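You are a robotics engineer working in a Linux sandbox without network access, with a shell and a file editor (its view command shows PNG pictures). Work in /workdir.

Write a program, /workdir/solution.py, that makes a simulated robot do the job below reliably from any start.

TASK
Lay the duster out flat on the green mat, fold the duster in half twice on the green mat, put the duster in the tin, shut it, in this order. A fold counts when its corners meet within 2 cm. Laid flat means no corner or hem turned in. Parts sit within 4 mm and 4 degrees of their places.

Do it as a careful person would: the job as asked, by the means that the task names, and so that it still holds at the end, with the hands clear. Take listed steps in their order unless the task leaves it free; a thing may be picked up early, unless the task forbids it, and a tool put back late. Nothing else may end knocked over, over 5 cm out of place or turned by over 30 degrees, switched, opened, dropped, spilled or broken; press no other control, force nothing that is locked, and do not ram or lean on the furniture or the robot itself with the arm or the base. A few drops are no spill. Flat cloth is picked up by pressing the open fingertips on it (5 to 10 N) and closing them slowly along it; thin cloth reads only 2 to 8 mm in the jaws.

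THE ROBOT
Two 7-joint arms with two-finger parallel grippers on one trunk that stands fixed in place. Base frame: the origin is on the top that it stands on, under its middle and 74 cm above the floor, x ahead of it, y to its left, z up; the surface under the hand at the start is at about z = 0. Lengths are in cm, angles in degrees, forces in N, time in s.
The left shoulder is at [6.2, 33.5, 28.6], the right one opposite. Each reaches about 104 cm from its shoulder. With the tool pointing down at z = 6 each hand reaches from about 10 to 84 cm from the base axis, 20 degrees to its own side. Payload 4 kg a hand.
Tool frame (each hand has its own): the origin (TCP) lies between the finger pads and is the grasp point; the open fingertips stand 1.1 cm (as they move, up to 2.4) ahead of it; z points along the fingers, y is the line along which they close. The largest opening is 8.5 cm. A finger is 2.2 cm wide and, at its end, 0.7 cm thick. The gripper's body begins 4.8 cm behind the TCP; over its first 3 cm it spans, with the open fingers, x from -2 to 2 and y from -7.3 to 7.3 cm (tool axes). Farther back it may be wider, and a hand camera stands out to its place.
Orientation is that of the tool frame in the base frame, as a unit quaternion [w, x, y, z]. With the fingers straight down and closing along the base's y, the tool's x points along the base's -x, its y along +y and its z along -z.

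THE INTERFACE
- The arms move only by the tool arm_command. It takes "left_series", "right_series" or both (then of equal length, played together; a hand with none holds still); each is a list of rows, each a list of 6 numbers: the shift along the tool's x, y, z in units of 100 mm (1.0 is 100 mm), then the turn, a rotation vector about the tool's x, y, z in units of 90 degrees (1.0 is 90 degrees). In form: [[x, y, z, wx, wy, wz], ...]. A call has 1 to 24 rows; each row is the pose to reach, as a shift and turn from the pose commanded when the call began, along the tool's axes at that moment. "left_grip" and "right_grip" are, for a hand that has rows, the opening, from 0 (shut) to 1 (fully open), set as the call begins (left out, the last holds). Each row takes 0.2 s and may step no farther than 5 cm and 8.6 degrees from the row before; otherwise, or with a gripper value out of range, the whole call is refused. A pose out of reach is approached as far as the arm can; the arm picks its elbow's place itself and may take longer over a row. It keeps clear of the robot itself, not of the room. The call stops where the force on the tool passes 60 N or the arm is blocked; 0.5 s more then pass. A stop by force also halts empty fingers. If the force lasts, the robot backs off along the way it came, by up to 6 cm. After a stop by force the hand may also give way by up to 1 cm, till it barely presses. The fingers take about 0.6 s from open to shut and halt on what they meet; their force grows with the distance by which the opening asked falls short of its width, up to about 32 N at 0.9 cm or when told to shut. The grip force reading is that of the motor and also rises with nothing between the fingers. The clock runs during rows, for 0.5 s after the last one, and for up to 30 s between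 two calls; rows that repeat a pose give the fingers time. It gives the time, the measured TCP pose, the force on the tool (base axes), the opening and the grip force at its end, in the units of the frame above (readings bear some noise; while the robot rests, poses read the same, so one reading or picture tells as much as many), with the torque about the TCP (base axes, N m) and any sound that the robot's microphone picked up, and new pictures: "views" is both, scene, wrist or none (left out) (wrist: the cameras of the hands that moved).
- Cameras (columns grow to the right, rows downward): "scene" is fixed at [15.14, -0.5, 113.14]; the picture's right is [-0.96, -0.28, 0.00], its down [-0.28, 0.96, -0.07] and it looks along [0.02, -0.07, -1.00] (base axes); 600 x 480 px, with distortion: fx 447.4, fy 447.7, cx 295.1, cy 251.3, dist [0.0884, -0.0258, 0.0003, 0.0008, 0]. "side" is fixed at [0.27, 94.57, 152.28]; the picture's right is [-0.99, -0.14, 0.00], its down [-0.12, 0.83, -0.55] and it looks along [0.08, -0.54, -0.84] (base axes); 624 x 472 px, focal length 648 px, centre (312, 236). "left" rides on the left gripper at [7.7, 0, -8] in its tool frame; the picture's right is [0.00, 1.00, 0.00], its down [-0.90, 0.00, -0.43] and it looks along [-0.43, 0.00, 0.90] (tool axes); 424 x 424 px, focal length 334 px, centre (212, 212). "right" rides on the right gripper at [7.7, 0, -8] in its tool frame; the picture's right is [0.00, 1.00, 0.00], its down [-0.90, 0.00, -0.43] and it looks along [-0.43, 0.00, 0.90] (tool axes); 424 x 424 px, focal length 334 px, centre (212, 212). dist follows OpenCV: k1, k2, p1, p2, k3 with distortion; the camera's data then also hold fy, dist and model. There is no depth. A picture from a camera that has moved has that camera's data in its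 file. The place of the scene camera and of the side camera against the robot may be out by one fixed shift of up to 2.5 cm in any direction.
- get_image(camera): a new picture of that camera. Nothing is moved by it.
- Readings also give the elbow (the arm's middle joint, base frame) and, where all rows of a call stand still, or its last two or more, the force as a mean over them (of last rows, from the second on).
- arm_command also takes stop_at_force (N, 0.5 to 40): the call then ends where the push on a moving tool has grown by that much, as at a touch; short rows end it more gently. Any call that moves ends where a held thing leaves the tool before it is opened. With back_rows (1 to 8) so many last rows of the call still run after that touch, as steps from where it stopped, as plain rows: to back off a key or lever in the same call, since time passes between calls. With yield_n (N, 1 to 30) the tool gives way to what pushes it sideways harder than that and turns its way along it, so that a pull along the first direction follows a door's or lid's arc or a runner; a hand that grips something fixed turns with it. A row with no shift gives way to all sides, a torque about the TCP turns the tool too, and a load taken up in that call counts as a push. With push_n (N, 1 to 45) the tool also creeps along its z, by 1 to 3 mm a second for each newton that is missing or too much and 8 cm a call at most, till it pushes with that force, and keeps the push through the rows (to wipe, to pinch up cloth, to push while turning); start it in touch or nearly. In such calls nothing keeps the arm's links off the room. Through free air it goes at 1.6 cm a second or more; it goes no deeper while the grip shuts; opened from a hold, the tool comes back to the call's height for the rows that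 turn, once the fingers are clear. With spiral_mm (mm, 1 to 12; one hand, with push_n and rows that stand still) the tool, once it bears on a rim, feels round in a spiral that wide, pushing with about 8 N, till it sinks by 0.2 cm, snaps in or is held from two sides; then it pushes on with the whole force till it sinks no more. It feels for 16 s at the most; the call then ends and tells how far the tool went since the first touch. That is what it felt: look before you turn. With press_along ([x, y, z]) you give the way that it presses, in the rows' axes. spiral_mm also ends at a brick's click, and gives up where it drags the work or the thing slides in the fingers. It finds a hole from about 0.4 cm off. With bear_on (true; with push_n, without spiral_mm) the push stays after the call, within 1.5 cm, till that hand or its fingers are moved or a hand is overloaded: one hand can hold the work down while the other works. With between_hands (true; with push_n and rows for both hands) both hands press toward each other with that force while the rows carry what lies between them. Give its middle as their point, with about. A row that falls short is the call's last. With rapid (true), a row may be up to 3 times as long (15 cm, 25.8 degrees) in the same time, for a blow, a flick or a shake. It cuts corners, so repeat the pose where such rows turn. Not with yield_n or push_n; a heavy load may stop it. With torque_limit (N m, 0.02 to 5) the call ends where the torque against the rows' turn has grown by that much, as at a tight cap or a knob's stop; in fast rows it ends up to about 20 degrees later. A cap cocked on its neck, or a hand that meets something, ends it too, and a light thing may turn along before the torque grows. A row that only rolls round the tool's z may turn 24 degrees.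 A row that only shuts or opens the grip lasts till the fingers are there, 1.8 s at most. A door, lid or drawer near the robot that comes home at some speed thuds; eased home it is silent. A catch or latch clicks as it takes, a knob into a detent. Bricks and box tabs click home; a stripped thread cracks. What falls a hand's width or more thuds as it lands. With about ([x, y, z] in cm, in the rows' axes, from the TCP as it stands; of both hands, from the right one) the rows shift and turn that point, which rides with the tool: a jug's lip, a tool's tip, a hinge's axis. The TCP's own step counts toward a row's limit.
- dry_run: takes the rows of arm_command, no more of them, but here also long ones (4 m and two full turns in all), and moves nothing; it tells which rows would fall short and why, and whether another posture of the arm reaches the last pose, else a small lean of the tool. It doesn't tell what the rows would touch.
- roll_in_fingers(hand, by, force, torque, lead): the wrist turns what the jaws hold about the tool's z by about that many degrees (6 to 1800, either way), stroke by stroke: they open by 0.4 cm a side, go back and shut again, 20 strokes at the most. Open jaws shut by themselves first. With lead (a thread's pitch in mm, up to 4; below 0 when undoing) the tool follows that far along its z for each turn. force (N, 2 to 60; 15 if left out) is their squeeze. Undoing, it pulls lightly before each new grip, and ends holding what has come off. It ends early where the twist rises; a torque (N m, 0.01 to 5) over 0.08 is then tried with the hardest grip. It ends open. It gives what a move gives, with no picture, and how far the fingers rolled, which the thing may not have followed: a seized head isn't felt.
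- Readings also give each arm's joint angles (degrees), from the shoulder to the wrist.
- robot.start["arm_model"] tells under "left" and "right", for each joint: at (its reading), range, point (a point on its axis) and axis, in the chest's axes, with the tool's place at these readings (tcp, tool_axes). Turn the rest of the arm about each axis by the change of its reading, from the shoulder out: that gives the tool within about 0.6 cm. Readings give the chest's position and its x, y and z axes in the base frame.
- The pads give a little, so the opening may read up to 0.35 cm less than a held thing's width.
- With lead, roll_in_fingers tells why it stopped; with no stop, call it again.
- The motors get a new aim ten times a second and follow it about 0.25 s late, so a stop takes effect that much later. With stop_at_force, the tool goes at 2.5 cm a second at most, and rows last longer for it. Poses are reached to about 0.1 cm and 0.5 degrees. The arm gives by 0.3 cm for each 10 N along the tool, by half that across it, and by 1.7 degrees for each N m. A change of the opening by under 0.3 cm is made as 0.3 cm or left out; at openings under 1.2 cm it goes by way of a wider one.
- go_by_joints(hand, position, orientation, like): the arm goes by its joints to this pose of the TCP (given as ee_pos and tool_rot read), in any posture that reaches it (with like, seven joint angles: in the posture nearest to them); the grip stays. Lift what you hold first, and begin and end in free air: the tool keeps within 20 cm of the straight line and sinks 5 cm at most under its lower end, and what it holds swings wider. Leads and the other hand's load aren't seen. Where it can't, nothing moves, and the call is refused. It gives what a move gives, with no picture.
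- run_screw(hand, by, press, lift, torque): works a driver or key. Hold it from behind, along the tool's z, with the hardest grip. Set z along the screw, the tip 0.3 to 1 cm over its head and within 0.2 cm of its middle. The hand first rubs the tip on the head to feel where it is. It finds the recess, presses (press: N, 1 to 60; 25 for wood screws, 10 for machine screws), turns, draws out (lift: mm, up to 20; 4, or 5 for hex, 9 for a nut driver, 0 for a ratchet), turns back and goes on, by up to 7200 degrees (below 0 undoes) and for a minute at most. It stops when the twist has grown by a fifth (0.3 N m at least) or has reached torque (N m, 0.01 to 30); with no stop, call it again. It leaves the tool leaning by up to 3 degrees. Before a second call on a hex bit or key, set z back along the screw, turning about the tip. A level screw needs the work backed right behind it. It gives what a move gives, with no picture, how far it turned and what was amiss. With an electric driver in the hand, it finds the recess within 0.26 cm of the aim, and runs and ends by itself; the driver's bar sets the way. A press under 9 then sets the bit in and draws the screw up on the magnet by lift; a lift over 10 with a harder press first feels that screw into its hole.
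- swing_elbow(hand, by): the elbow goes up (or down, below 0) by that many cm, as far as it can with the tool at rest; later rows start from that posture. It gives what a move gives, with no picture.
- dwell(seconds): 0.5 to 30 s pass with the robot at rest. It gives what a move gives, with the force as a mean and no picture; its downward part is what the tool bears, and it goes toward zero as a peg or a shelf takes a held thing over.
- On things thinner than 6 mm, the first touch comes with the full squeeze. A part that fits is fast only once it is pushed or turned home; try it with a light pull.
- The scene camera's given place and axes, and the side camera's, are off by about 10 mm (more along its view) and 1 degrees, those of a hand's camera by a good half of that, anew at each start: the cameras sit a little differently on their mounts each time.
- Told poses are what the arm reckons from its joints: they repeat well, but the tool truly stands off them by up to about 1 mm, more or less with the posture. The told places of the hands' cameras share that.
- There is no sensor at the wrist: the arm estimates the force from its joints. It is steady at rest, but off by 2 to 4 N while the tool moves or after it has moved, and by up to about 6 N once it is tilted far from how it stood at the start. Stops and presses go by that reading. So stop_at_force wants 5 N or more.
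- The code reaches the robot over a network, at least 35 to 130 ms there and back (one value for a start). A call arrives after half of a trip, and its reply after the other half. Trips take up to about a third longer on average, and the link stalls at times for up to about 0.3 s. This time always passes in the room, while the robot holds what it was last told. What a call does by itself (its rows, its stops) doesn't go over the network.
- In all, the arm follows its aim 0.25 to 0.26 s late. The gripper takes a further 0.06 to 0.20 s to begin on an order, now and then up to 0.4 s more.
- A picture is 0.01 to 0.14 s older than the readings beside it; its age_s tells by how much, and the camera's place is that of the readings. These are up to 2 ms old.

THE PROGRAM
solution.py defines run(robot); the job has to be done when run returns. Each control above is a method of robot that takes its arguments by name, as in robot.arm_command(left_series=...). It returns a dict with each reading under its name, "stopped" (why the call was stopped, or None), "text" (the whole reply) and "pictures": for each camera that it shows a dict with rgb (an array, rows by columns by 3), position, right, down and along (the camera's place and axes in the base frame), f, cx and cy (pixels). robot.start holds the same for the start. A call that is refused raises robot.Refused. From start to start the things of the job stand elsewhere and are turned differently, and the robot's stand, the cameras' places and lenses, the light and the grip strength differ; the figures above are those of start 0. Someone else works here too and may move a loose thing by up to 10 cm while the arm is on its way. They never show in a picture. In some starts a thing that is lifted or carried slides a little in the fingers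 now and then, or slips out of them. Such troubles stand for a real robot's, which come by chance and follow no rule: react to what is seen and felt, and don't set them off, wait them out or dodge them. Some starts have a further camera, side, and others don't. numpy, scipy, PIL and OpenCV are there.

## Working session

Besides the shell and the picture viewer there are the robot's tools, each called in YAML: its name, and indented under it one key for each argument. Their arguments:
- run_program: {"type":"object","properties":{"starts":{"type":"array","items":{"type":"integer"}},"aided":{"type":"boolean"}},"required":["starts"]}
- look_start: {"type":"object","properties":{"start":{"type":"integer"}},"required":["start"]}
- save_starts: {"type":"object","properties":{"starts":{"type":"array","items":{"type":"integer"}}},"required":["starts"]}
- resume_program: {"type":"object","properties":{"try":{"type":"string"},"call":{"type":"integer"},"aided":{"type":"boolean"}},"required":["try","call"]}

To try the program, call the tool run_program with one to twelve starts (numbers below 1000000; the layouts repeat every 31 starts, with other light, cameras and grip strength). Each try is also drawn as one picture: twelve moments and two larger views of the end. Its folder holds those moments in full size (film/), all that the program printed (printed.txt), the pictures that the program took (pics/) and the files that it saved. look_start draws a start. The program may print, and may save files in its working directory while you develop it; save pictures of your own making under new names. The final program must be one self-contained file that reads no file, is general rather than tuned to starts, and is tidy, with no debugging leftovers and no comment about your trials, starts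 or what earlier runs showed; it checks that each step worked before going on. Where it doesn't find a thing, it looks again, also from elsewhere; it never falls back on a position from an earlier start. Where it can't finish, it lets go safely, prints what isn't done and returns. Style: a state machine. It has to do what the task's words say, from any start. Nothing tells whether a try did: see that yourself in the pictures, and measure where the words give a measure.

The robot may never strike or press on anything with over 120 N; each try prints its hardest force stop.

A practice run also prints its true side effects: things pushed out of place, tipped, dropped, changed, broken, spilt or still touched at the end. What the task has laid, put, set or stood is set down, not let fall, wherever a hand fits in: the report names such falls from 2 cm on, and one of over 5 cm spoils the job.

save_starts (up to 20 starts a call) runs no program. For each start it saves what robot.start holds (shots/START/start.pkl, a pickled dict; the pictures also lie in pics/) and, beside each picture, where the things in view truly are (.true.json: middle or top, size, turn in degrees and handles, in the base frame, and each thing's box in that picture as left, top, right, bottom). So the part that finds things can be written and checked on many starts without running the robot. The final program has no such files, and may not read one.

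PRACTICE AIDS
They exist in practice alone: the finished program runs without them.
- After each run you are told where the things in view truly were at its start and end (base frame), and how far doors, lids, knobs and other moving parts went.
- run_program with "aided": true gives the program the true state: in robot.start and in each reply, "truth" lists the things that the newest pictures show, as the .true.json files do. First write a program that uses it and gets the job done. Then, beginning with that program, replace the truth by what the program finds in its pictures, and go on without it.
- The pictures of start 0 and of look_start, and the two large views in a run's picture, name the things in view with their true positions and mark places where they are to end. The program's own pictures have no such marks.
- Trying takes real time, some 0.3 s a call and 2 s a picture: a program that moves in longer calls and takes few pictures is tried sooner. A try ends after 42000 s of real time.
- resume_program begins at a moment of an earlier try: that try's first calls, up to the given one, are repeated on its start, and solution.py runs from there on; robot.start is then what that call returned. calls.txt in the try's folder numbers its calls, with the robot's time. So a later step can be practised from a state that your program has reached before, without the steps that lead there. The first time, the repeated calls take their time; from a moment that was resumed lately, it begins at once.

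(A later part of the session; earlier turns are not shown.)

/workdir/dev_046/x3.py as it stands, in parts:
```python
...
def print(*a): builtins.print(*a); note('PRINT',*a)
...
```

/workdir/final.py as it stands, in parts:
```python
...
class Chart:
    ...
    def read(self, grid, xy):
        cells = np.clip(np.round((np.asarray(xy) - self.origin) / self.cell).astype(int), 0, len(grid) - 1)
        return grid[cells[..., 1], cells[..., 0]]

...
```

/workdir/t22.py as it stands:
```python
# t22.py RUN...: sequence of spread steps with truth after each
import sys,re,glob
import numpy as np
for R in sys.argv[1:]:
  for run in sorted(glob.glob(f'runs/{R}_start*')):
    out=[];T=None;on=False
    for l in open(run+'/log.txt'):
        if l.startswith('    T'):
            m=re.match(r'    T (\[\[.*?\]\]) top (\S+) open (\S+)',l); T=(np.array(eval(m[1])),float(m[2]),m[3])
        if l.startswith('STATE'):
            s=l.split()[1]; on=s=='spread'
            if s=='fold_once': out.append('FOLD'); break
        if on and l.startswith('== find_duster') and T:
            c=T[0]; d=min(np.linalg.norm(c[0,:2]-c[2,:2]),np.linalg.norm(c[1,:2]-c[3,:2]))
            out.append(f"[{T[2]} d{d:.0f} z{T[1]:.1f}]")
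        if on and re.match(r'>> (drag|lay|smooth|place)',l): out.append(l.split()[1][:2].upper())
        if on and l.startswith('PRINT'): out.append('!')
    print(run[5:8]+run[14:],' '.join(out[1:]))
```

```bash
cd /workdir; cat dev/cloth.py dev/scene.py dev/eyes.py
```

```text
# ---------------------------------------------------------------- the duster's outline

SIDE = 27.8
HEM, DIAGONAL = 27.3, 39.1
FOLDED = SIDE / 2 + 0.2
RIM_STEP = 0.1


class Tip:
    """A point of the outline that juts out; quality tells how much it looks like a plain corner."""

    def __init__(self, place, inward, quality):
        self.place, self.inward, self.quality = place, inward, quality


def line_through(points):
    """Middle of points and their direction, from the first to the last."""
    middle = points.mean(0)
    along = np.linalg.svd(points - middle, full_matrices=False)[2][0]
    return middle, along * np.sign(along @ (points[-1] - points[0]))


def cross(a, b):
    return a[..., 0] * b[..., 1] - a[..., 1] * b[..., 0]


class Outline(Chart):
    """The duster as seen from above: its rim, anticlockwise in even steps, and its tips."""

    def __init__(self, sights, centre, reach, z=0.3):
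        super().__init__(sights, "yellow", centre, reach, RIM_STEP, z)
        self.keep_largest(RIM_STEP)
        self.tips, self.open = [], np.zeros(len(self.rim), bool)
        if self.area > 4:
            rim = gaussian_filter1d(self.rim[::-1], 1.5, axis=0, mode="wrap")
            walked = np.r_[0, np.linalg.norm(np.diff(rim, axis=0), axis=1).cumsum()]
            self.rim = np.c_[tuple(np.interp(np.arange(0, walked[-1], RIM_STEP), walked, c) for c in rim.T)]
            self.open = self.read(cv2.erode(np.uint8(self.seen | self.mask), self.disc(0.4), borderValue=0), self.rim) > 0
            self.centre = self.xy[self.mask].mean(0)
            self.find_tips()

    def stretch(self, first, last):
        return np.arange(first, last) % len(self.rim)

    def find_tips(self):
        before, after = self.rim - np.roll(self.rim, 12, 0), np.roll(self.rim, -12, 0) - self.rim
        turn = np.degrees(np.arctan2(cross(before, after), (before * after).sum(1)))
        for i in np.flatnonzero((turn > 32) & (turn == maximum_filter1d(turn, 25, mode="wrap"))):
            if not self.open[self.stretch(i - 20, i + 20)].all():
                continue
            (a, to_tip), (b, away) = (line_through(self.rim[self.stretch(i + k, i + k + 17)]) for k in (-21, 5))
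            angle = 180 - np.degrees(np.arctan2(cross(to_tip, away), to_tip @ away))
            apex = a + to_tip * cross(b - a, away) / max(cross(to_tip, away), 0.2)
            blunt = np.linalg.norm(self.rim[self.stretch(i - 5, i + 6)] - apex, axis=1).min()
            quality = np.exp(-((angle - 88) / 26)**2 - (max(blunt - 0.2, 0) / 0.3)**2)
            self.tips.append(Tip(apex if blunt < 0.4 else self.rim[i], heading(away - to_tip), quality))

    def fit(self, size):
        """The rectangle of a size whose sides follow most of the outline without cutting through it."""
        rim, half = self.rim[self.open | (self.open.sum() < 30)][::3], np.asarray(size) / 2
        tries = []
        for yaw in range(0, 180, 2):
            axes = np.array([unit(yaw), unit(yaw + 90)])
            along = self.rim @ axes.T
            tries += [Rect(np.array(c) @ axes, yaw, size) for c in product(*zip(along.min(0) + half, along.max(0) - half))]
        gaps = np.array([rect.outside(rim) for rect in tries])
        best = tries[(np.exp(-(gaps / 0.5)**2) - 2 * (gaps > 0.8)).sum(1).argmax()]
        v = least_squares(lambda v: Rect(v[:2], v[2], size).outside(rim), np.r_[best.centre, best.yaw],
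                          loss="cauchy", f_scale=0.3, max_nfev=20).x
        return Rect(v[:2], v[2], size)

    def tip_near(self, place, within):
        """The most corner-like tip near a place, if there is one."""
        return max((t for t in self.tips if dist(t.place, place) < within), key=lambda t: t.quality, default=None)

    def corner_tips(self, rect):
        """The tips at a rectangle's corners; where none is seen, the corner or the outline's nearest point stands in."""
        tips = []
        for k, corner in enumerate(rect.corners()):
            tip, gaps = self.tip_near(corner, 3.5), np.linalg.norm(self.rim - corner, axis=1)
            place = tip.place if tip and tip.quality > 0.3 else self.rim[gaps.argmin()] if self.open[gaps.argmin()] else corner
            tips.append(Tip(place, rect.yaw + 225 + 90 * k, tip.quality + 0.01 if tip else 0))
        return tips

    def share(self, rect):
        """The duster's area against a rectangle's, counting what is hidden of the rectangle as covered."""
        hidden = ~self.seen & ~self.mask & (rect.outside(self.xy) < 0)
        return (self.area + hidden.sum() * self.cell**2) / rect.size.prod()

    def farthest(self, direction):
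        """The point of the outline that lies farthest in a direction."""
        place = self.rim[(self.rim @ unit(direction)).argmax()]
        return Tip(place, heading(self.centre - place), 0)

    def inset(self, direction, depth):
        """The place that lies farthest in a direction of all that are at least so deep inside the outline."""
        depths = cv2.distanceTransform(np.uint8(self.mask), cv2.DIST_L2, cv2.DIST_MASK_PRECISE) * self.cell
        places = self.xy[depths >= min(depth, depths.max())]
        return places[(places @ unit(direction)).argmax()]

    def rim_toward(self, place, direction):
        """Where a line from a place inside the outline leaves it."""
        offsets = self.rim - place
        return self.rim[(offsets @ unit(direction) / np.linalg.norm(offsets, axis=1)).argmax()]

    def between(self, a, b):
        """The length of the rim between two places on it, the shorter way round."""
        steps = abs(np.subtract(*(np.linalg.norm(self.rim - place, axis=1).argmin() for place in (a, b))))
        return min(steps, len(self.rim) - steps) * RIM_STEP

    def misfit(self, rect):
        """How far (cm) the outline falls short of a rectangle at the most, and how far it juts out of it."""
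        gaps = rect.outside(self.rim[self.open])
        return -gaps.min(initial=0), gaps.max(initial=0)

    def flaws(self, tips):
        """By how much (cm) the diagonals between four tips fall short, and the outline bulges beyond them."""
        corners = np.array([tip.place for tip in tips])
        sides = np.roll(corners, -1, 0) - corners
        beyond = cross(self.rim[self.open][:, None] - corners, sides) / np.maximum(np.linalg.norm(sides, axis=1), 1)
        return DIAGONAL - np.linalg.norm(corners[:2] - corners[2:], axis=1).min(), beyond.max(initial=0)

    def differs(self, earlier):
        """Whether this outline, as far as it is seen, is not where an earlier one was."""
        rims = [self.rim[self.open][::5], earlier.rim[earlier.open][::5]]
        rims[1] = rims[1][self.read(cv2.erode(np.uint8(self.seen), self.disc(1.0)), rims[1]) > 0]
        rims[0] = rims[0][earlier.read(cv2.erode(np.uint8(earlier.seen), self.disc(1.0)), rims[0]) > 0]
        if not len(self.rim):
            return True
        gaps = np.hstack([np.linalg.norm(a[:, None] - b[::3], axis=-1).min(1) for a, b in zip(rims, (earlier.rim, self.rim))])
        return len(gaps) > 0 and np.mean(gaps > 1.5) > 0.35


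# ---------------------------------------------------------------- the things

PARK = {"left": pose((20, 62), 31, 60), "right": pose((46, -36), 24, 0)}
ROOM = [Rect((115, 0), 0, (100, 400), 200), Rect((0, -111), 0, (400, 100), 200), Rect((50, 92), 0, (28, 100), 32)]
SEARCH = np.array([(36, -20), (42, 4), (30, -40), (18, -14), (24, 18)], float)
TIN_SIDE, TIN_HEIGHT, TIN_WALL = 18.6, 5.0, 0.5
LID_HEIGHT = 1.5


class Scene:
    """Finds the things and keeps where they were last seen."""

    def __init__(self, arms, eyes):
        self.arms, self.eyes = arms, eyes
        self.mat = self.tin = self.lid = self.duster = None
        self.mind()

    def mind(self, *boxes):
        """Sets which boxes the arms keep clear of, besides the room."""
        self.arms.boxes = ROOM + list(boxes)

    def park(self, hand):
        if dist(self.arms.where(hand)[:3], PARK[hand][:3]) > 2:
            self.arms.travel(hand, unwound(hand, PARK[hand]))

    def overview(self, colour, least):
        """A colour's largest patch on the work top, from the fixed camera, if need be with the arms aside."""
        for aside in ((), HANDS):
            for hand in aside:
                self.park(hand)
            chart = Chart([self.eyes.snap("scene")], colour, (25, -10), 48, 0.5).keep_largest(2.0)
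            if chart.area > least:
                return chart
        return None

    def find_mat(self):
        """Finds the mat, and by it how the hand cameras sit on their mounts."""
        seen = self.overview("green", 700)
        if seen is None:
            raise Trouble("the mat is not in sight")
        rough = bounding(seen.rim, 0.2)
        corner = max(rough.corners(), key=lambda c: c[0] - c[1])
        near = corner + (rough.centre - corner) * 0.35
        views = {"left": ((near, 32, 8, -140), (near, 26, 8, 50), (rough.centre, 56, 18, -40)),
                 "right": ((rough.centre, 56, 18, 70), (near, 26, 8, -30), (near, 32, 8, 170))}
        sights = []
        for hand, places in views.items():
            self.park(OTHER[hand])
            sights += [(hand, self.eyes.look(hand, *place)) for place in places]
        wide = Chart([sights[2][1], sights[3][1]], "green", rough.centre, 35, 0.4).keep_largest(1.5)
        if wide.area < 700:
            raise Trouble("the mat is not in sight")
        mat, fixes = calibrate(sights, bounding(wide.rim, 0.2))
        self.mat = mat.facing(0)
        self.eyes.fixes.update(fixes)

    def find_boxes(self):
        """Finds the tin and its lid, from as many places as that takes."""
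        self.park("left")
        sights = []
        for place in SEARCH:
            sights.append(self.eyes.look("right", place, 62, 20))
            found = {knob: square for square, knob in find_squares(sights, TIN_SIDE, (30, -15), 45, 0.45)}
            if len(found) == 2:
                self.tin, self.lid = fit_box(sights, found[False], TIN_HEIGHT)[0], fit_box(sights, found[True], LID_HEIGHT)[0]
                return self.mind(self.tin, self.lid)
        raise Trouble("the tin and its lid are not both in sight")

    def measure(self, box):
        """Looks closely at a box that was seen before, and follows it if it has been moved."""
        self.park("left")
        for turn in (None, None, 120):
            sight = self.eyes.look("right", box.centre, 32 + box.top, 12, turn and self.arms.where("right")[3] + turn)
            before = box.centre
            if self.follow(box, [sight]) > 0.6 and dist(box.centre, before) < 4:
                return sight
        self.find_boxes()
        raise Trouble("the tin or its lid was not where it had been")

    def find_knob(self):
        """The place of the lid's knob, however the lid lies, as seen from straight above."""
        self.park("left")
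        for place in ((self.tin.centre + self.lid.centre) / 2, self.tin.centre, self.lid.centre, *SEARCH):
            for height, reach in ((56, 28), (32, 9)):
                place = place if place is None else knob_in(self.eyes.look("right", place, height, reach / 2), place, reach)
            if place is not None:
                return place
        raise Trouble("the lid is not in sight")

    @staticmethod
    def follow(box, sights):
        """Fits a box's place to sights; gives the share of its outline that they bear out."""
        guesses = [box] + [square for square, _ in find_squares(sights, TIN_SIDE, box.centre, 13, 0.15)[:1]]
        fit, share = max((fit_box(sights, guess, box.top) for guess in guesses), key=lambda f: f[1])
        if share > 0.25:
            box.centre, box.yaw = fit.centre, nearest(fit.yaw, box.yaw, 90)
        return share

    def find_duster(self):
        """The duster's outline, from as many places as it takes to see nearly all of it."""
        if self.duster is None:
            seen = self.overview("yellow", 40)
            self.duster = SEARCH[0] if seen is None else seen.rim.mean(0)
        hand = "left" if self.duster[1] < -8 and self.duster[0] < 25 else "right"
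        self.park(OTHER[hand])
        sights, places = [], list(SEARCH)
        while len(sights) < 3 and places:
            yaw = self.arms.where(hand)[3] + 110 if sights else None
            sights.append(self.eyes.look(hand, self.duster, 48, 16, yaw))
            outline = Outline(sights, self.duster, 30)
            if outline.area < 60:
                sights, self.duster = [], places.pop(0)
                continue
            self.duster = outline.centre
            if outline.open.mean() > 0.95:
                break
        if not sights:
            self.duster = None
            raise Trouble("the duster is not in sight")
        return outline

    def support(self, xy):
        """The height of what cloth lies on at a place."""
        return self.lid.top if self.lid.outside(xy) < 1 else 0.0


# ---------------------------------------------------------------- looking

class Eyes:
    """Takes pictures, from wherever a thing can be seen best."""

    def __init__(self, robot, arms):
        self.robot, self.arms = robot, arms
        self.gains = {name: white_gains(p["rgb"]) for name, p in robot.start["pictures"].items()}
        self.fixes = {name: np.zeros(6) for name in self.gains}

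    def hiding(self, but=None):
        """Balls round the robot's parts, except for one hand."""
        parts = [FIXED_BALLS]
        for hand in HANDS:
            centres, radii = self.arms.balls(hand)
            first = len(HAND_BALLS) if hand == but else 0
            parts.append((centres[0, first:], radii[first:]))
        return np.vstack([c for c, _ in parts]), np.hstack([r for _, r in parts])

    def snap(self, camera, close=False):
        if camera in HANDS:
            self.arms.hold([camera], 1, views="wrist")
            picture, opening = self.arms.reading["pictures"][camera], self.arms.width(camera)
        else:
            picture, opening = self.robot.get_image(camera=camera)["pictures"][camera], None
        return Sight(picture, self.gains[camera], self.fixes[camera], ((), ()) if close else self.hiding(camera), opening)

    def viewpoint(self, hand, xy, height, reach, yaw=None):
        """The pose from which a hand's camera best sees a round place on the table."""
        poses = np.array([pose((0, 0), 0, y, lean, y) for y in range(0, 360, 15) for lean in (-32, -20, -8, 4, 16)])
        tcp, rot = frames(poses)
        eye, aim = tcp + rot @ CAMERA_PLACE, rot @ CAMERA_AIM
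        wanted = np.r_[xy[:2], 0] + aim * height / aim[:, 2:]
        poses[:, :3] = wanted - eye
        poses = unwound(hand, poses)
        ring = np.array([np.r_[xy[:2] + reach * unit(a), 0] for a in range(0, 360, 30)])
        other = self.arms.balls(OTHER[hand])
        centres, radii = np.vstack([FIXED_BALLS[0], other[0][0]]), np.r_[FIXED_BALLS[1], other[1]]
        hidden = [np.mean([(rod_distance(centres, e, p) < radii).any() for p in ring]) for e in wanted]
        here = self.arms.where(hand)
        turn = abs(poses[:, 3] - here[3]) / 150 if yaw is None else abs(nearest(poses[:, 3], yaw) - yaw) / 30
        cost = (2 * np.maximum(SAFE_GAP + 1 - room_for(hand, poses, self.arms.boxes, other), 0) + turn
                + 3 * np.array(hidden) + np.degrees(np.arccos(-aim[:, 2])) / 20
                + np.maximum(abs(posture(hand, poses)[0][:, 6]) - 130, 0) / 10)
        return poses[cost.argmin()]

    def look(self, hand, xy, height, reach=10.0, yaw=None):
        self.arms.travel(hand, self.viewpoint(hand, xy, height, reach, yaw), grip={hand: FULL_OPENING})
        return self.snap(hand)
```

```bash
cd /workdir; cat pk.py; cat t19.py; python3 t19.py 045; python3 t19.py 046; python3 t19.py 044
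```

```text
# pk.py RUN : packet close view (hover before stow) and in tin
import sys,glob,re,os,subprocess
args=[];a2=[]
for d in sorted(glob.glob(f'runs/{sys.argv[1]}_start*')):
    L=open(d+'/log.txt').read(); run=os.path.basename(d); have=sorted(int(f[-7:-4]) for f in glob.glob(d+'/r*.pkl'))
    m=re.search(r'STATE stow after call (\d+)',L)
    if not m: continue
    n=[h for h in have if h>int(m[1])]
    args+=[run,f'{n[1]}w']
    m=re.search(r'STATE check_tin after call (\d+)',L)
    if m: args+=[f'{[h for h in have if h>int(m[1])][0]}w']
    else: args+=[f'{have[-1]}w']
subprocess.run(['python3','c.py','6','300']+args)
# corner offsets (against the mean of the two lowest layers) per stage
import sys,glob,re,ast,numpy as np
np.set_printoptions(precision=1,suppress=True,floatmode='fixed',sign=' ')
for d in sorted(glob.glob(f'runs/{sys.argv[1]}_start*'),key=lambda s:int(s.split('start')[-1])):
    st=None; out=[]; order=None; pend=False; S=''; yaw=None
    for l in open(d+'/log.txt'):
        if l.startswith('STATE'): st=l.split()[1]; pend=True
        if l.startswith('>> V aside') and not S: S=l.split()[3]+'/'+l.split()[5]
        if l.startswith('>> S'): S+=' '+l[3:].strip()
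        if l.startswith('    B tin ['): tin=np.array(ast.literal_eval(l[l.index('['):l.index(']')+1])); ty=float(l.split(']')[1].split()[0])
        if l.startswith('    T'):
            T=np.array(ast.literal_eval(l[6:l.index(' top')]))
            if st=='fold_once' and order is None and T[:,0].max()>25: pass
            if st=='spread' or (st=='fold_once' and False): F=T
            if pend and st=='fold_twice':
                near=np.argsort(T[:,1])[:2]; far=np.argsort(T[:,1])[2:]
                o=[near[np.argmin(T[near,2])],near[np.argmax(T[near,2])],far[np.argmax(T[far,2])],far[np.argmin(T[far,2])]]
                order=o; out.append('f1 '+str((T[o[1]]-T[o[0]])[:2])+str((T[o[2]]-T[o[3]])[:2])); pend=False
            if pend and st in('check_folds','check_tin') and order:
                pend=False; P=T[order]; D=np.linalg.norm(P[:,None]-P,axis=-1).max(); R=P-P[3]
                if st=='check_tin':
                    c=P[:,:2].mean(0)-tin[:2]; a=np.degrees(np.arctan2(c[1],c[0]))-135; a=ty+90*round((a-ty)/90); a=np.radians(a)
                    R[:,:2]=R[:,:2]@np.array([[np.cos(a),-np.sin(a)],[np.sin(a),np.cos(a)]]); b=(P[3,:2]-tin[:2])@np.array([[np.cos(a),-np.sin(a)],[np.sin(a),np.cos(a)]])
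                out.append(f'{st[6:9]} {D:.1f} '+''.join(str(r[:2]) for r in R[:3])+(f' z{R[:3,2].max():.1f}' if st!='check_tin' else ' at'+str(b)))
    print(d[14:].ljust(3),S.ljust(12),' | '.join(out))
155              
157 9.0/4.8      f1 [ 0.0  0.0][-0.4 -0.2] | fol 1.1 [-0.1  0.7][-0.1  0.7][-0.1 -0.4] z0.2 | tin 5.4 [ 2.3  4.7][ 2.3  4.7][-0.0  1.6] at[-8.9 -0.6]
158 9.0/4.8      f1 [ 0.1 -0.1][-0.2 -0.4] | fol 0.9 [ 0.4 -0.3][ 0.1  0.5][ 0.0 -0.3] z0.6
160 9.0/4.8      f1 [ 0.3 -0.3][ 0.0 -0.3] | fol 1.4 [ 0.0 -0.9][-0.1 -0.1][ 0.0 -0.5] z1.1 | tin 1.9 [ 0.1  1.7][ 0.1  1.9][ 0.1  1.5] at[-9.0  2.0]
161 9.0/4.8      f1 [ 0.1 -0.1][-0.2  0.3] | fol 0.8 [ 0.3 -0.1][ 0.2  0.5][ 0.0 -0.2] z0.4
162 9.0/4.8      f1 [ 3.5 -1.2][ 0.1  1.4] | fol 4.4 [ 3.4  2.2][ 2.0 -1.5][ 0.2  1.6] z1.7
163 9.0/4.8      f1 [ 0.0  0.0][ 0.0 -0.2] | fol 1.4 [ 0.3 -0.4][ 0.2  0.2][ 0.0 -0.4] z1.3
165 9.0/4.8      f1 [ 0.2 -0.1][ 0.0 -0.2] | fol 1.2 [ 0.2 -0.3][-0.1  0.1][ 0.0 -0.3] z1.1 | tin 1.2 [ 0.1  0.7][-0.1  0.8][ 0.1  0.7] at[-8.5  2.0]
167 9.0/4.8      f1 [ 0.2 -0.1][ 0.0  0.0] | fol 1.2 [ 0.8  0.6][ 0.2  1.1][ 0.0 -0.1] z0.7 | tin 3.3 [ 0.5  2.8][ 0.6  3.2][ 0.1  2.1] at[-8.9  1.4]
169 9.0/4.8      f1 [ 0.2  0.4][-0.1 -0.4] | fol 2.5 [ 1.2  1.4][ 0.5  1.2][-0.1 -0.5] z1.6 | tin 3.9 [ 1.8  1.7][ 1.8  3.4][ 0.7  2.0] at[-6.6 -0.7]
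173 9.0/4.8      f1 [ 0.3 -0.1][ 0.0 -0.3] | fol 1.8 [ 1.1 -0.1][ 0.3  0.6][ 0.1 -0.3] z1.4
181 9.0/4.8      f1 [ 0.0  0.2][ 0.0 -0.3] | fol 0.9 [ 0.5 -0.5][ 0.1  0.1][ 0.0 -0.2] z0.6 | tin 2.2 [ 0.5  2.2][ 0.2  2.2][ 0.1  1.9] at[-8.5  1.9]
186              
187 9.0/4.8      
192 9.0/4.8 S0   f1 [ 0.1 -0.3][ 0.4  1.7] | fol 2.0 [-0.2  0.4][ 0.2  1.9][ 0.0  0.7] z1.6
201              
208              
217              
218 9.0/4.8      f1 [-0.1  0.3][ 0.1  0.3]
223 9.0/4.8      
239 9.0/4.8      
248              
249 9.0/4.8      f1 [ 0.7  1.1][ 0.7  0.0]
254 9.0/4.8 S0   f1 [ 0.0  0.0][-0.2 -0.2] | fol 1.8 [-1.1 -1.2][-0.1  0.3][-0.3 -0.4] z0.2
155 8.0/4.8 S0   f1 [ 0.3 -0.4][-1.5  0.5] | fol 2.2 [-1.4  0.0][-1.8  1.2][-1.5  0.6] z1.5 | tin 1.4 [-0.7 -0.7][-0.4  0.6][-0.8  0.4] at[-5.9  7.3]
157 9.0/4.8 S0   f1 [ 0.1  0.1][-0.3 -0.6] | fol 1.2 [-0.5 -0.7][-0.1  0.4][ 0.0 -0.5] z0.9 | tin 2.6 [ 0.6  0.3][ 0.9  1.0][-0.5 -1.1] at[-8.4  5.5]
158 8.0/4.8 S1   f1 [-0.1 -0.3][ 0.1 -0.3] | fol 1.3 [ 0.5 -0.9][ 0.6  0.3][-0.1 -0.3] z1.0 | tin 1.5 [ 0.3 -1.1][ 0.9  0.3][-0.3 -0.1] at[-7.1  7.5]
160 9.0/4.8 S1   f1 [ 0.0  0.0][-0.1 -0.2] | fol 0.4 [-0.1  0.0][-0.1  0.0][ 0.0 -0.3] z0.3 | tin 0.5 [ 0.2  0.1][ 0.2  0.1][-0.1  0.1] at[-6.9  7.5]
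161 8.0/4.8 S0   f1 [ 0.2 -0.3][-1.4  1.1] | fol 2.3 [-0.9  1.3][-0.9  2.1][-1.3  1.1] z0.8 | tin 3.3 [ 0.2  1.4][ 0.1  1.7][-2.2 -0.6] at[-6.2  4.9]
162 9.0/4.8 S0   f1 [ 0.2 -0.1][ 0.0  0.0] | fol 2.1 [ 0.0 -0.9][ 1.9  0.1][-0.1 -0.4] z0.3 | tin 2.1 [-0.4 -2.0][ 0.9 -0.5][-0.2 -0.0] at[-7.0  5.9]
163 8.0/4.8 S1   f1 [ 0.1 -0.1][ 0.1 -0.3] | fol 1.4 [ 0.5 -0.4][ 0.3  0.1][ 0.1 -0.5] z1.2 | tin 1.3 [ 0.2 -0.9][ 0.1 -0.5][ 0.0 -0.4] at[-6.9  6.9] | tin 1.3 [ 0.2 -0.9][ 0.1 -0.5][ 0.0 -0.4] at[-6.9  6.9]
165 9.0/4.8 S1   f1 [ 0.0  0.2][ 0.0 -0.1] | fol 1.1 [ 0.1 -0.4][ 0.4  0.4][ 0.2 -0.3] z1.0 | tin 1.3 [ 0.5 -0.8][ 1.0  0.4][ 0.2  0.2] at[-8.3  6.8] | tin 1.3 [ 0.4 -0.9][ 1.0  0.3][ 0.1  0.1] at[-8.3  6.8]
167 8.0/4.8 S0   f1 [ 0.4 -0.4][-0.1 -0.5] | fol 3.3 [ 0.8 -1.0][ 2.4  0.6][-0.3 -1.2] z0.9 | tin 2.6 [ 1.4 -1.7][ 2.6 -0.1][ 0.3 -1.3] at[-7.2  6.6]
169 9.0/4.8 S0   f1 [ 0.2  0.1][-0.2 -0.2] | fol 1.4 [-0.3 -0.1][ 0.1  0.7][ 0.0 -0.4] z1.1 | tin 2.9 [ 0.4  0.4][ 0.9  1.3][-0.9 -0.8] at[-7.2  5.0]
173 8.0/4.8 S1   f1 [ 0.2 -0.2][ 0.1 -0.2] | fol 1.7 [ 0.4 -0.3][ 0.4  0.6][ 0.0 -0.3] z1.6 | tin 2.5 [-0.8 -1.2][-0.7 -1.1][-1.4 -2.1] at[-7.3  5.9]
181 9.0/4.8 S1   f1 [-0.2 -0.5][ 0.2 -0.6] | fol 4.0 [ 1.3 -1.0][ 3.5  0.5][-0.1 -1.1] z0.9 | tin 3.4 [-0.1 -2.2][ 1.5 -0.8][-1.5 -2.5] at[-6.1  7.3]
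```

```bash
cd /workdir; python3 t22.py 046 2>&1 | cut -c1-260 | head -150; cat st.py; cat c.py
```

```text
046186 [0.33 d16 z5.1] [0.32 d14 z4.3] DR [0.69 d20 z3.2] LA [0.98 d36 z1.7] [0.98 d36 z1.5] ! [0.95 d34 z2.5] LA [0.77 d27 z2.7] LA [0.86 d32 z2.9] SM [0.84 d34 z2.5] SM [0.82 d33 z2.9] LA !
046187 [0.31 d17 z5.6] ! [0.34 d19 z4.1] DR [0.45 d21 z4.4] LA [0.91 d37 z2.8] SM [0.77 d30 z3.3] LA [0.97 d37 z1.8] ! [0.95 d35 z2.8] SM [0.95 d35 z2.1] LA [0.98 d38 z1.6] PL [0.98 d39 z1.6] FOLD
046192 [0.34 d14 z4.4] DR [0.61 d17 z4.2] LA [0.97 d38 z1.6] PL [0.97 d38 z1.8] FOLD
046201 [0.29 d14 z4.9] [0.2 d13 z5.0] DR [0.34 d15 z5.3] LA [0.45 d7 z3.6] LA ! [0.44 d6 z3.6] LA [0.95 d36 z2.1] ! [0.91 d35 z2.5] SM [0.92 d35 z2.5] LA ! [0.9 d34 z2.6] SM [0.97 d36 z2.0] !
046208 [0.35 d18 z4.8] [0.29 d14 z5.5] DR [0.34 d11 z5.1] LA [0.63 d24 z3.6] LA [0.85 d32 z2.4] SM [0.94 d36 z2.3] PL [0.86 d36 z3.0] SM [0.95 d37 z2.1] PL [0.91 d36 z2.0] SM [0.94 d37 z2.3] [0.95 d36 z2.2] PL [0.85 d34 z2.3] SM [0.89 d34 z2.9] SM ! ! !
046217 [0.38 d17 z4.4] [0.37 d17 z5.0] DR [0.48 d19 z4.6] LA [0.69 d16 z3.0] LA [0.94 d33 z3.7] SM [0.96 d34 z3.0] SM [0.96 d36 z1.5] SM [0.98 d37 z2.4] PL [0.89 d34 z2.5] SM [0.97 d38 z1.6] [0.98 d38 z1.6] PL !
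046218 [0.49 d20 z4.0] [0.4 d15 z4.0] DR [0.43 d16 z4.5] LA [0.88 d33 z3.3] SM [0.94 d36 z2.2] SM [0.98 d38 z1.8] [1.0 d38 z1.4] PL [0.98 d37 z1.7] PL [0.97 d38 z1.5] FOLD
046223 [0.33 d17 z5.0] [0.35 d15 z4.7] DR [0.54 d19 z3.4] LA [0.75 d30 z2.3] LA [0.98 d38 z1.6] [0.99 d39 z1.5] PL [0.9 d36 z2.1] SM [0.96 d38 z1.7] PL [0.98 d38 z1.5] FOLD
046239 [0.43 d19 z3.7] LA [0.74 d32 z2.8] LA [0.79 d28 z4.2] LA [0.94 d37 z1.8] PL [0.98 d38 z1.6] ! [0.95 d36 z2.0] [0.96 d36 z1.9] PL [0.96 d36 z1.6] SM [0.99 d38 z1.6] PL [0.98 d38 z1.6] FOLD
046248 [0.27 d12 z4.3] LA [0.65 d23 z4.3] LA [0.89 d31 z2.9] SM [0.97 d36 z1.8] PL [0.91 d34 z2.1] SM [0.97 d34 z1.8] SM [0.89 d31 z3.5] LA !
046249 [0.43 d21 z3.8] LA [0.95 d34 z2.2] SM [0.92 d32 z2.4] ! [0.88 d30 z2.6] SM [0.91 d30 z2.8] LA [0.98 d36 z2.5] PL [0.97 d36 z2.8] [0.98 d37 z1.9] FOLD
046254 [0.35 d12 z5.0] LA [0.89 d28 z2.4] SM [0.87 d29 z2.3] SM [0.97 d38 z1.5] [0.99 d38 z1.5] FOLD
# st.py SIZE COLS run[:from-to] ...: top-down picture at each find_duster, labelled with what followed
from off import *
import pickle,os
size,cols=int(sys.argv[1]),int(sys.argv[2]); cx,cy,reach=map(float,os.environ.get('A','20,14,27').split(',')); ims=[]
for run in sys.argv[3:]:
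    lo,hi=0,9999
    if ':' in run: run,r=run.split(':'); lo,hi=map(int,r.split('-'))
    st=pickle.load(open(sorted(glob.glob(f'runs/{run}/state*.pk'))[-1],'rb')); items=[]; n=0; pics=[]; last=None
    for l in open(f'runs/{run}/log.txt'):
        m=re.match(r'(\d+) \w+ t=',l)
        if m:
            n=int(m[1])
            if "'wrist'" in l: pics.append(n)
        if l.startswith('STATE'): pics=[]
        if l.startswith('== find_duster'): last=[pics[-1],[],re.search(r'Outline\((a\S+)',l)[1]]; items.append(last)
        if last and re.match(r'>> (drag|lay|tug|\w+)|STATE (fold|check|stow|put)|PRINT',l) and l.split()[1] not in('take','trail','stretch','release','let_go','move_tin'): last[1].append(l.split()[1][:8] if l[0]!='P' else '!')
    for n,acts,area in items:
        if not lo<=n<=hi: continue
        d=ld(run,n); r=R0(); r.start=d; a=Arms(r); c=[k for k in d['pictures'] if k in HANDS][0]; p=d['pictures'][c]
        s=Sight(p,st['gains'][c],st['fixes'][c],((),()),a.width(c)); s.rgb=p['rgb']; t={t['name']:t for t in d.get('truth',[])}.get('duster')
        o=Outline([s],(cx,cy) if not t or t['centre'][1]>-8 else t['centre'][:2],reach); o.rim=o.rim[:0]
        ims.append(draw(s,o,t and np.array(t['own_corners']),f"{run[9:]}.{n} {t and t['lies_open']} {area} {' '.join(acts)}",size))
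    if os.environ.get('R'):
        while len(ims)%cols: ims.append(0*ims[0])
show(ims,cols)
# c.py cols size run n[cam] ... : crop of the scene picture round the duster (or raw wrist with l/r/w)
import sys;from ld import *
cols,H=int(sys.argv[1]),int(sys.argv[2]);ims=[];C=dict(l='left',r='right',s='scene',d='side')
for a in sys.argv[3:]:
    if '_' in a: run=a;continue
    n=int(a.rstrip('lrsdw')); d=ld(run,n); P=d['pictures']
    for c in a.lstrip('0123456789') or 's':
        name=C.get(c) or [k for k in P if k in('left','right')][0]
        if name not in P: ims.append(np.zeros((H,H,3),np.uint8)); continue
        p=P[name]; im=p['rgb'][:,:,::-1]
        if c in 'sd':
            t=[t for t in d['truth'] if t['name']=='duster']; x=np.array(t[0]['centre'] if t else [24,15,0])-p['position']; v=np.array([p['right'],p['down'],p['along']])@x
            u=(int(p['cx']+p['f']*v[0]/v[2]),int(p['cy']+p['f']*v[1]/v[2])); im=cv2.getRectSubPix(np.ascontiguousarray(im),(150,150),u)
        im=np.uint8(255*(cv2.resize(im,(H,H),interpolation=cv2.INTER_AREA if H<im.shape[0] else cv2.INTER_CUBIC)/255.)**.8)
        cv2.putText(im,f'{run[:3]}.{run[9:]} {n}{c}',(3,14),0,.5,(0,0,255),1);ims.append(im)
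while len(ims)%cols: ims.append(0*ims[0])
cv2.imwrite('/workdir/m.png',np.vstack([np.hstack(ims[i:i+cols]) for i in range(0,len(ims),cols)]))
```

```bash
cd /workdir; cat t30.py; python3 t30.py 046 045 044 2>&1 | cut -c1-220
```

```text
import sys,glob,re,ast,numpy as np
np.set_printoptions(precision=1,suppress=True,floatmode='fixed',sign=' ')
for r in sys.argv[1:]:
  for d in sorted(glob.glob(f'runs/{r}_start*'),key=lambda s:int(s.split('start')[-1])):
    pend=None
    for l in open(d+'/log.txt'):
        if l.startswith('    T'):
            T=np.array(ast.literal_eval(l[6:l.index(' top')])); op=l.split(' open ')[1].split()[0]
            if pend=='go':
                near=np.argsort(T[:,1])[:2]; far=np.argsort(T[:,1])[2:]
                o=[near[np.argmin(T[near,2])],near[np.argmax(T[near,2])],far[np.argmax(T[far,2])],far[np.argmin(T[far,2])]]
                print(out,'f1',(T[o[1]]-T[o[0]])[:2],(T[o[2]]-T[o[3]])[:2]); pend=None
        if l.startswith('== flaws'): q=[float(x) for x in re.findall(r'q([\d.]+)\)',l)]; fl=l.split('->')[1].strip(); P=np.array(re.findall(r'Tip\(\[(\S+), (\S+)\]',l),float); q=np.array(q)[np.argsort(np.arctan2(*(P-P.mean(0)).T[::-1]))]
        if l.startswith('STATE fold_once'): out=f"{d[5:8]}.{d[14:]:4} q {' '.join(f'{x:.2f}' for x in q)} {fl:12} diag {np.linalg.norm(T[:2]-T[2:],axis=1)} side {np.linalg.norm(T-np.roll(T,1,0),axis=1).min():.1f} {op}"; pend=1
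        if l.startswith('STATE fold_twice') and pend: pend='go'
046.192  q 0.73 0.96 0.93 0.86 [0.46 0.55]  diag [ 38.3  37.8] side 25.6 0.97 f1 [ 0.1 -0.3] [ 0.4  1.7]
046.218  q 0.00 0.92 0.99 0.93 [1.71 0.23]  diag [ 38.7  37.6] side 26.4 0.97 f1 [-0.1  0.3] [ 0.1  0.3]
046.249  q 0.96 0.15 0.94 0.65 [1.04 0.68]  diag [ 37.8  37.0] side 25.6 0.98 f1 [ 0.7  1.1] [ 0.7  0.0]
046.254  q 0.00 0.70 0.87 0.86 [0.41 0.45]  diag [ 38.2  38.8] side 26.6 0.99 f1 [ 0.0  0.0] [-0.2 -0.2]
045.157  q 0.00 0.68 0.99 0.91 [0.35 0.54]  diag [ 38.6  38.5] side 26.7 0.98 f1 [ 0.0  0.0] [-0.4 -0.2]
045.158  q 0.87 0.85 0.97 0.80 [0.60 0.56]  diag [ 38.2  38.7] side 26.8 0.98 f1 [ 0.1 -0.1] [-0.2 -0.4]
045.160  q 0.00 0.97 0.94 1.00 [0.56 0.33]  diag [ 38.3  38.6] side 26.7 0.96 f1 [ 0.3 -0.3] [ 0.0 -0.3]
045.161  q 0.85 0.71 0.95 1.01 [0.53 0.60]  diag [ 38.5  38.6] side 26.9 0.98 f1 [ 0.1 -0.1] [-0.2  0.3]
045.162  q 0.00 0.98 0.99 0.13 [0.92 1.24]  diag [ 38.0  37.8] side 26.2 0.98 f1 [ 3.5 -1.2] [ 0.1  1.4]
045.163  q 1.01 0.94 1.01 1.00 [0.19 0.32]  diag [ 38.6  38.8] side 27.3 1.0 f1 [ 0.0  0.0] [ 0.0 -0.2]
045.165  q 0.00 1.00 1.00 1.00 [0.42 0.26]  diag [ 38.6  38.9] side 27.1 0.98 f1 [ 0.2 -0.1] [ 0.0 -0.2]
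045.167  q 1.01 0.94 0.92 0.92 [-0.07 0.30] diag [ 38.6  39.0] side 27.3 0.99 f1 [ 0.2 -0.1] [ 0.0  0.0]
045.169  q 0.94 0.58 0.94 0.81 [0.72 0.62]  diag [ 38.5  38.1] side 26.6 0.97 f1 [ 0.2  0.4] [-0.1 -0.4]
045.173  q 0.00 0.91 1.01 0.92 [0.45 0.31]  diag [ 38.2  39.0] side 27.0 0.98 f1 [ 0.3 -0.1] [ 0.0 -0.3]
045.181  q 0.95 0.91 0.97 0.72 [0.66 0.55]  diag [ 38.2  38.6] side 26.7 0.97 f1 [ 0.0  0.2] [ 0.0 -0.3]
044.155  q 1.01 0.38 0.99 1.01 [0.72 0.64]  diag [ 38.3  37.6] side 26.1 0.98 f1 [ 0.3 -0.4] [-1.5  0.5]
044.157  q 0.95 0.95 1.01 0.66 [0.80 0.60]  diag [ 38.3  38.4] side 26.7 0.97 f1 [ 0.1  0.1] [-0.3 -0.6]
044.158  q 0.74 0.97 0.95 0.90 [0.63 0.36]  diag [ 38.2  38.9] side 27.1 0.98 f1 [-0.1 -0.3] [ 0.1 -0.3]
044.160  q 0.00 0.88 0.98 1.00 [1.01 0.43]  diag [ 38.3  39.0] side 26.9 0.99 f1 [ 0.0  0.0] [-0.1 -0.2]
044.161  q 0.95 0.15 0.92 0.93 [0.32 1.11]  diag [ 38.4  38.6] side 26.8 0.98 f1 [ 0.2 -0.3] [-1.4  1.1]
044.162  q 0.00 0.92 1.00 0.99 [0.67 0.40]  diag [ 38.6  38.6] side 27.1 0.99 f1 [ 0.2 -0.1] [ 0.0  0.0]
044.163  q 1.01 0.92 1.01 0.93 [-0.01 0.27] diag [ 38.6  38.6] side 27.0 0.99 f1 [ 0.1 -0.1] [ 0.1 -0.3]
044.165  q 0.00 1.01 1.01 0.87 [0.58 0.50]  diag [ 38.6  38.7] side 27.0 0.98 f1 [ 0.0  0.2] [ 0.0 -0.1]
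044.167  q 0.99 0.70 0.98 0.96 [0.72 0.33]  diag [ 38.4  39.1] side 27.0 0.99 f1 [ 0.4 -0.4] [-0.1 -0.5]
044.169  q 1.01 1.01 0.99 0.88 [0.80 0.43]  diag [ 38.4  38.4] side 26.9 0.98 f1 [ 0.2  0.1] [-0.2 -0.2]
044.173  q 0.00 0.84 0.97 0.94 [0.37 0.34]  diag [ 38.1  38.9] side 27.1 0.98 f1 [ 0.2 -0.2] [ 0.1 -0.2]
044.181  q 0.91 0.91 0.99 0.99 [1.38 0.51]  diag [ 39.1  37.3] side 26.0 0.96 f1 [-0.2 -0.5] [ 0.2 -0.6]
```

```bash
cd /workdir; cat > t37.py <<'E'
# last top view before fold_once
import sys,glob,re,os,subprocess
args=[]
for run in sys.argv[3:]:
    L=open(f'runs/{run}/log.txt').read(); m=re.findall(r'STATE fold_once after call (\d+)',L)
    if not m: continue
    n=int(m[0]); args.append(f'{run}:{n-2}-{n}')
subprocess.run(['python3','st.py',sys.argv[1],sys.argv[2]]+args,env=dict(os.environ,A='16,16,22'))
E
python3 t37.py 480 4 044_start155 044_start161 046_start249 046_start192 045_start162 046_start218 046_start254 045_start157
```

```text
(no output)
```

View /workdir/m.png

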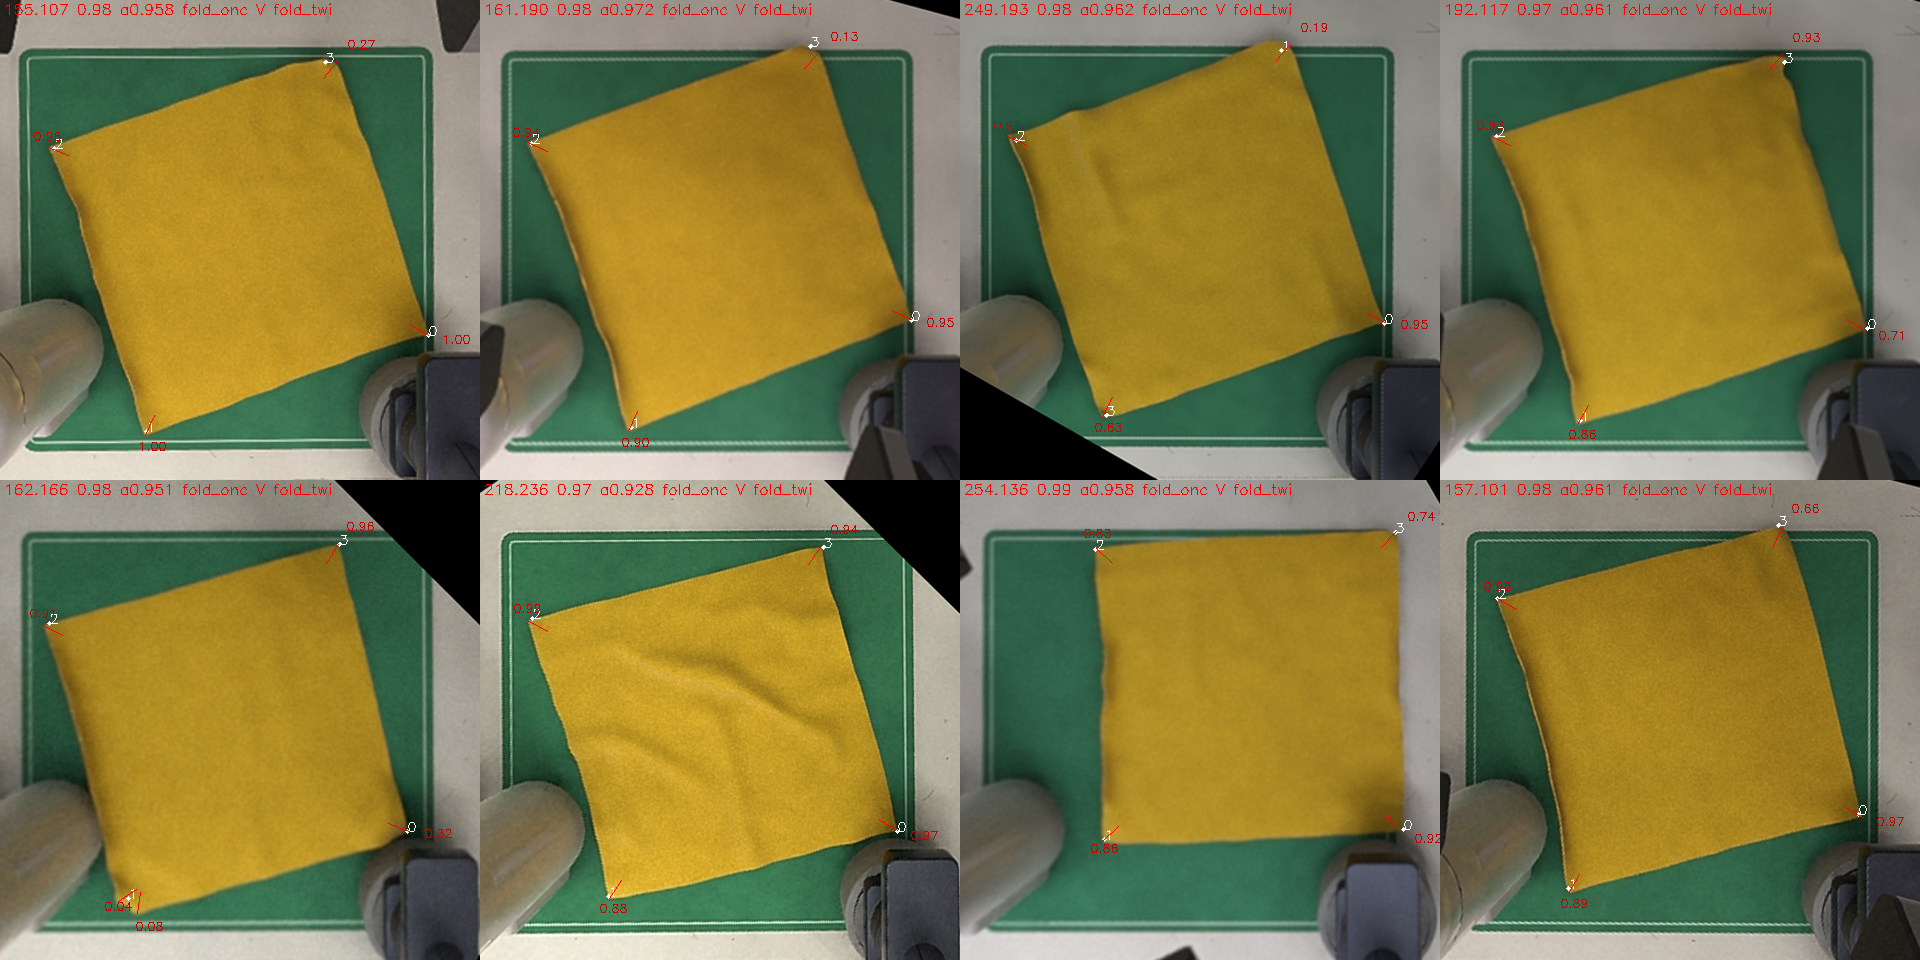

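```bash
cd /workdir; cat > t38.py <<'E'
# place tugs: direction against the corner, turn, outcome
import sys,glob,re,ast,numpy as np
rows=[]
for r in sys.argv[1:]:
  for d in sorted(glob.glob(f'runs/{r}_start*'),key=lambda s:int(s.split('start')[-1])):
    pl=None; op=None; cur=None
    for l in open(d+'/log.txt'):
        if l.startswith('    T'):
            op=float(l.split(' open ')[1].split()[0]); T=np.array(ast.literal_eval(l[6:l.index(' top')])); dg=np.linalg.norm(T[:2]-T[2:],axis=1).min()
        if l.startswith('>> place'): pl=l
        if l.startswith('>> tug') and pl:
            m=re.search(r'Tip\(\[(\S+), (\S+)\] (\S+) q\S+\) \[(\S+), (\S+)\] (\S+)\]',l); x,y,inw,sx,sy,turn=map(float,m.groups())
            a=(np.degrees(np.arctan2(sy,sx))-inw)%360-180
            cur=[d[5:8]+'.'+d[14:],x,y,np.hypot(sx,sy),a,turn,op,dg]; pl=None
        if l.startswith('== find_duster') and cur: rows.append(cur+[op,dg]); cur=None
rows.sort(key=lambda r:r[8]-r[6])
for r in rows: print('%-8s at %5.1f %5.1f len %4.1f dir %4.0f turn %4.0f  %.2f %.1f -> %.2f %.1f'%tuple(r))
E
python3 t38.py 043 044 045 046
```

```text
046.208  at  15.1   6.7 len 12.3 dir   -2 turn    3  0.95 36.0 -> 0.85 33.8
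046.217  at   9.4  27.3 len 11.6 dir   38 turn   -2  0.98 37.1 -> 0.89 33.6
046.223  at   6.9  23.9 len  8.9 dir   25 turn    3  0.99 38.7 -> 0.90 35.6
046.208  at  16.5   3.4 len 10.8 dir  -23 turn   13  0.94 36.3 -> 0.86 35.7
043.128  at   6.7  24.3 len  9.0 dir   31 turn    6  0.97 38.3 -> 0.91 36.0
043.143  at   5.7  24.4 len  8.0 dir   31 turn    6  0.98 38.4 -> 0.92 36.6
046.248  at   6.8  18.4 len 10.8 dir   -4 turn    5  0.97 36.1 -> 0.91 33.8
044.167  at   5.0  24.4 len  7.3 dir   27 turn    2  0.99 38.4 -> 0.94 36.8
043.125  at  10.1  26.7 len 12.4 dir   31 turn   -5  0.95 36.9 -> 0.90 34.8
043.135  at   7.0  24.1 len  8.7 dir   29 turn    7  0.98 38.2 -> 0.93 36.6
046.208  at  12.8  26.6 len  7.1 dir   44 turn   10  0.95 36.8 -> 0.91 36.3
044.181  at   5.5  26.7 len  6.2 dir   45 turn    7  0.99 38.2 -> 0.96 37.3
046.218  at   6.1  19.3 len  9.3 dir  -14 turn    1  1.00 38.2 -> 0.98 37.3
043.141  at   6.1  24.6 len  7.8 dir   32 turn    6  0.98 38.7 -> 0.97 38.4
044.165  at   6.0  23.4 len  8.4 dir   25 turn    7  0.99 38.7 -> 0.98 38.6
045.161  at   7.9  22.6 len 10.0 dir   20 turn    6  0.99 38.4 -> 0.98 38.5
045.162  at   3.0  23.4 len  5.3 dir   18 turn    5  0.99 37.3 -> 0.98 37.0
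045.181  at   7.0  24.5 len  8.5 dir   31 turn    6  0.98 38.5 -> 0.97 38.2
046.218  at  27.3  28.8 len  5.4 dir   67 turn   11  0.98 37.3 -> 0.97 37.6
046.239  at   6.4  22.0 len  8.7 dir    6 turn   -2  0.99 38.2 -> 0.98 38.4
046.249  at   6.1  24.3 len  7.8 dir   28 turn    5  0.98 36.4 -> 0.97 36.5
043.126  at   5.6  23.2 len  8.2 dir   26 turn    8  0.97 37.2 -> 0.97 36.3
043.129  at   5.8  23.8 len  7.9 dir   25 turn    6  0.98 38.6 -> 0.98 38.5
043.139  at  10.5  -0.0 len  3.8 dir  -43 turn   -5  0.98 37.3 -> 0.98 37.6
043.140  at   0.4  24.3 len  2.7 dir   24 turn    1  0.99 38.6 -> 0.99 38.5
043.145  at   6.1  23.2 len  8.5 dir   24 turn    7  0.98 38.6 -> 0.98 38.4
044.155  at   5.9  23.2 len  8.2 dir   23 turn    6  0.98 37.3 -> 0.98 37.6
044.157  at   6.4  25.4 len  8.8 dir   43 turn   11  0.97 38.2 -> 0.97 38.3
044.158  at   6.3  23.8 len  8.2 dir   26 turn    5  0.98 38.4 -> 0.98 38.2
044.161  at   5.2  25.2 len  7.2 dir   37 turn    7  0.98 36.3 -> 0.98 37.6
044.161  at   1.2  23.6 len  3.3 dir    7 turn    0  0.98 36.9 -> 0.98 37.0
044.161  at   0.9  23.4 len  3.0 dir    3 turn    0  0.98 37.0 -> 0.98 37.0
044.161  at   0.9  23.5 len  3.0 dir    3 turn    0  0.98 37.0 -> 0.98 37.1
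044.161  at   0.9  23.5 len  3.0 dir    3 turn    0  0.98 37.1 -> 0.98 37.4
044.161  at   0.2  23.7 len  2.3 dir    1 turn   -1  0.98 37.4 -> 0.98 38.4
044.162  at   5.8  23.5 len  8.1 dir   25 turn    6  0.99 38.5 -> 0.99 38.6
044.163  at   5.9  24.3 len  7.9 dir   29 turn    5  0.99 38.4 -> 0.99 38.6
044.169  at   6.1  23.7 len  8.2 dir   26 turn    6  0.98 38.2 -> 0.98 38.4
044.173  at   5.6  23.3 len  7.9 dir   22 turn    5  0.98 38.3 -> 0.98 38.1
045.157  at   5.6  24.0 len  6.2 dir   13 turn    1  0.98 38.2 -> 0.98 38.5
045.160  at   6.4  22.5 len  9.0 dir   23 turn   10  0.95 37.5 -> 0.95 37.4
045.165  at   6.0  23.8 len  8.3 dir   28 turn    7  0.98 38.8 -> 0.98 38.6
045.167  at   5.4  23.6 len  7.6 dir   26 turn    6  0.99 38.6 -> 0.99 38.6
045.173  at   5.8  23.8 len  8.0 dir   27 turn    6  0.98 38.3 -> 0.98 38.2
046.187  at   5.7  23.5 len  6.7 dir   10 turn    1  0.98 38.4 -> 0.98 38.6
046.192  at   6.1  24.0 len  8.0 dir   27 turn    6  0.97 37.8 -> 0.97 37.8
046.239  at   9.5  -0.2 len  2.9 dir  -37 turn   -4  0.96 36.3 -> 0.96 36.4
043.139  at   5.7  23.8 len  7.8 dir   20 turn   -1  0.97 37.0 -> 0.98 37.3
043.140  at   6.1  23.1 len  8.5 dir   20 turn    4  0.98 38.7 -> 0.99 38.6
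044.160  at   5.8  23.1 len  8.3 dir   24 turn    7  0.98 38.4 -> 0.99 38.3
044.167  at  10.7   0.3 len  4.3 dir  -37 turn   -3  0.98 38.4 -> 0.99 38.4
045.158  at   6.9  25.2 len  8.8 dir   38 turn    8  0.97 38.3 -> 0.98 38.2
045.160  at  25.1  31.8 len  2.4 dir   65 turn    5  0.95 37.4 -> 0.96 38.3
045.163  at   5.9  23.6 len  8.0 dir   23 turn    4  0.99 38.5 -> 1.00 38.6
045.169  at   6.4  25.6 len  8.3 dir   40 turn    7  0.96 38.0 -> 0.97 38.1
043.144  at   3.2  25.9 len  5.3 dir   46 turn    6  0.96 38.2 -> 0.98 38.5
046.223  at  10.6  -0.5 len  3.7 dir  -47 turn   -2  0.96 38.1 -> 0.98 38.5
043.143  at  30.7   9.2 len  3.1 dir   -6 turn    0  0.92 36.6 -> 0.95 37.3
046.239  at   6.7  23.5 len  8.8 dir   20 turn    1  0.94 36.9 -> 0.98 38.3
043.128  at  13.2   6.2 len 10.1 dir  -13 turn   -1  0.93 33.2 -> 0.98 37.7
```

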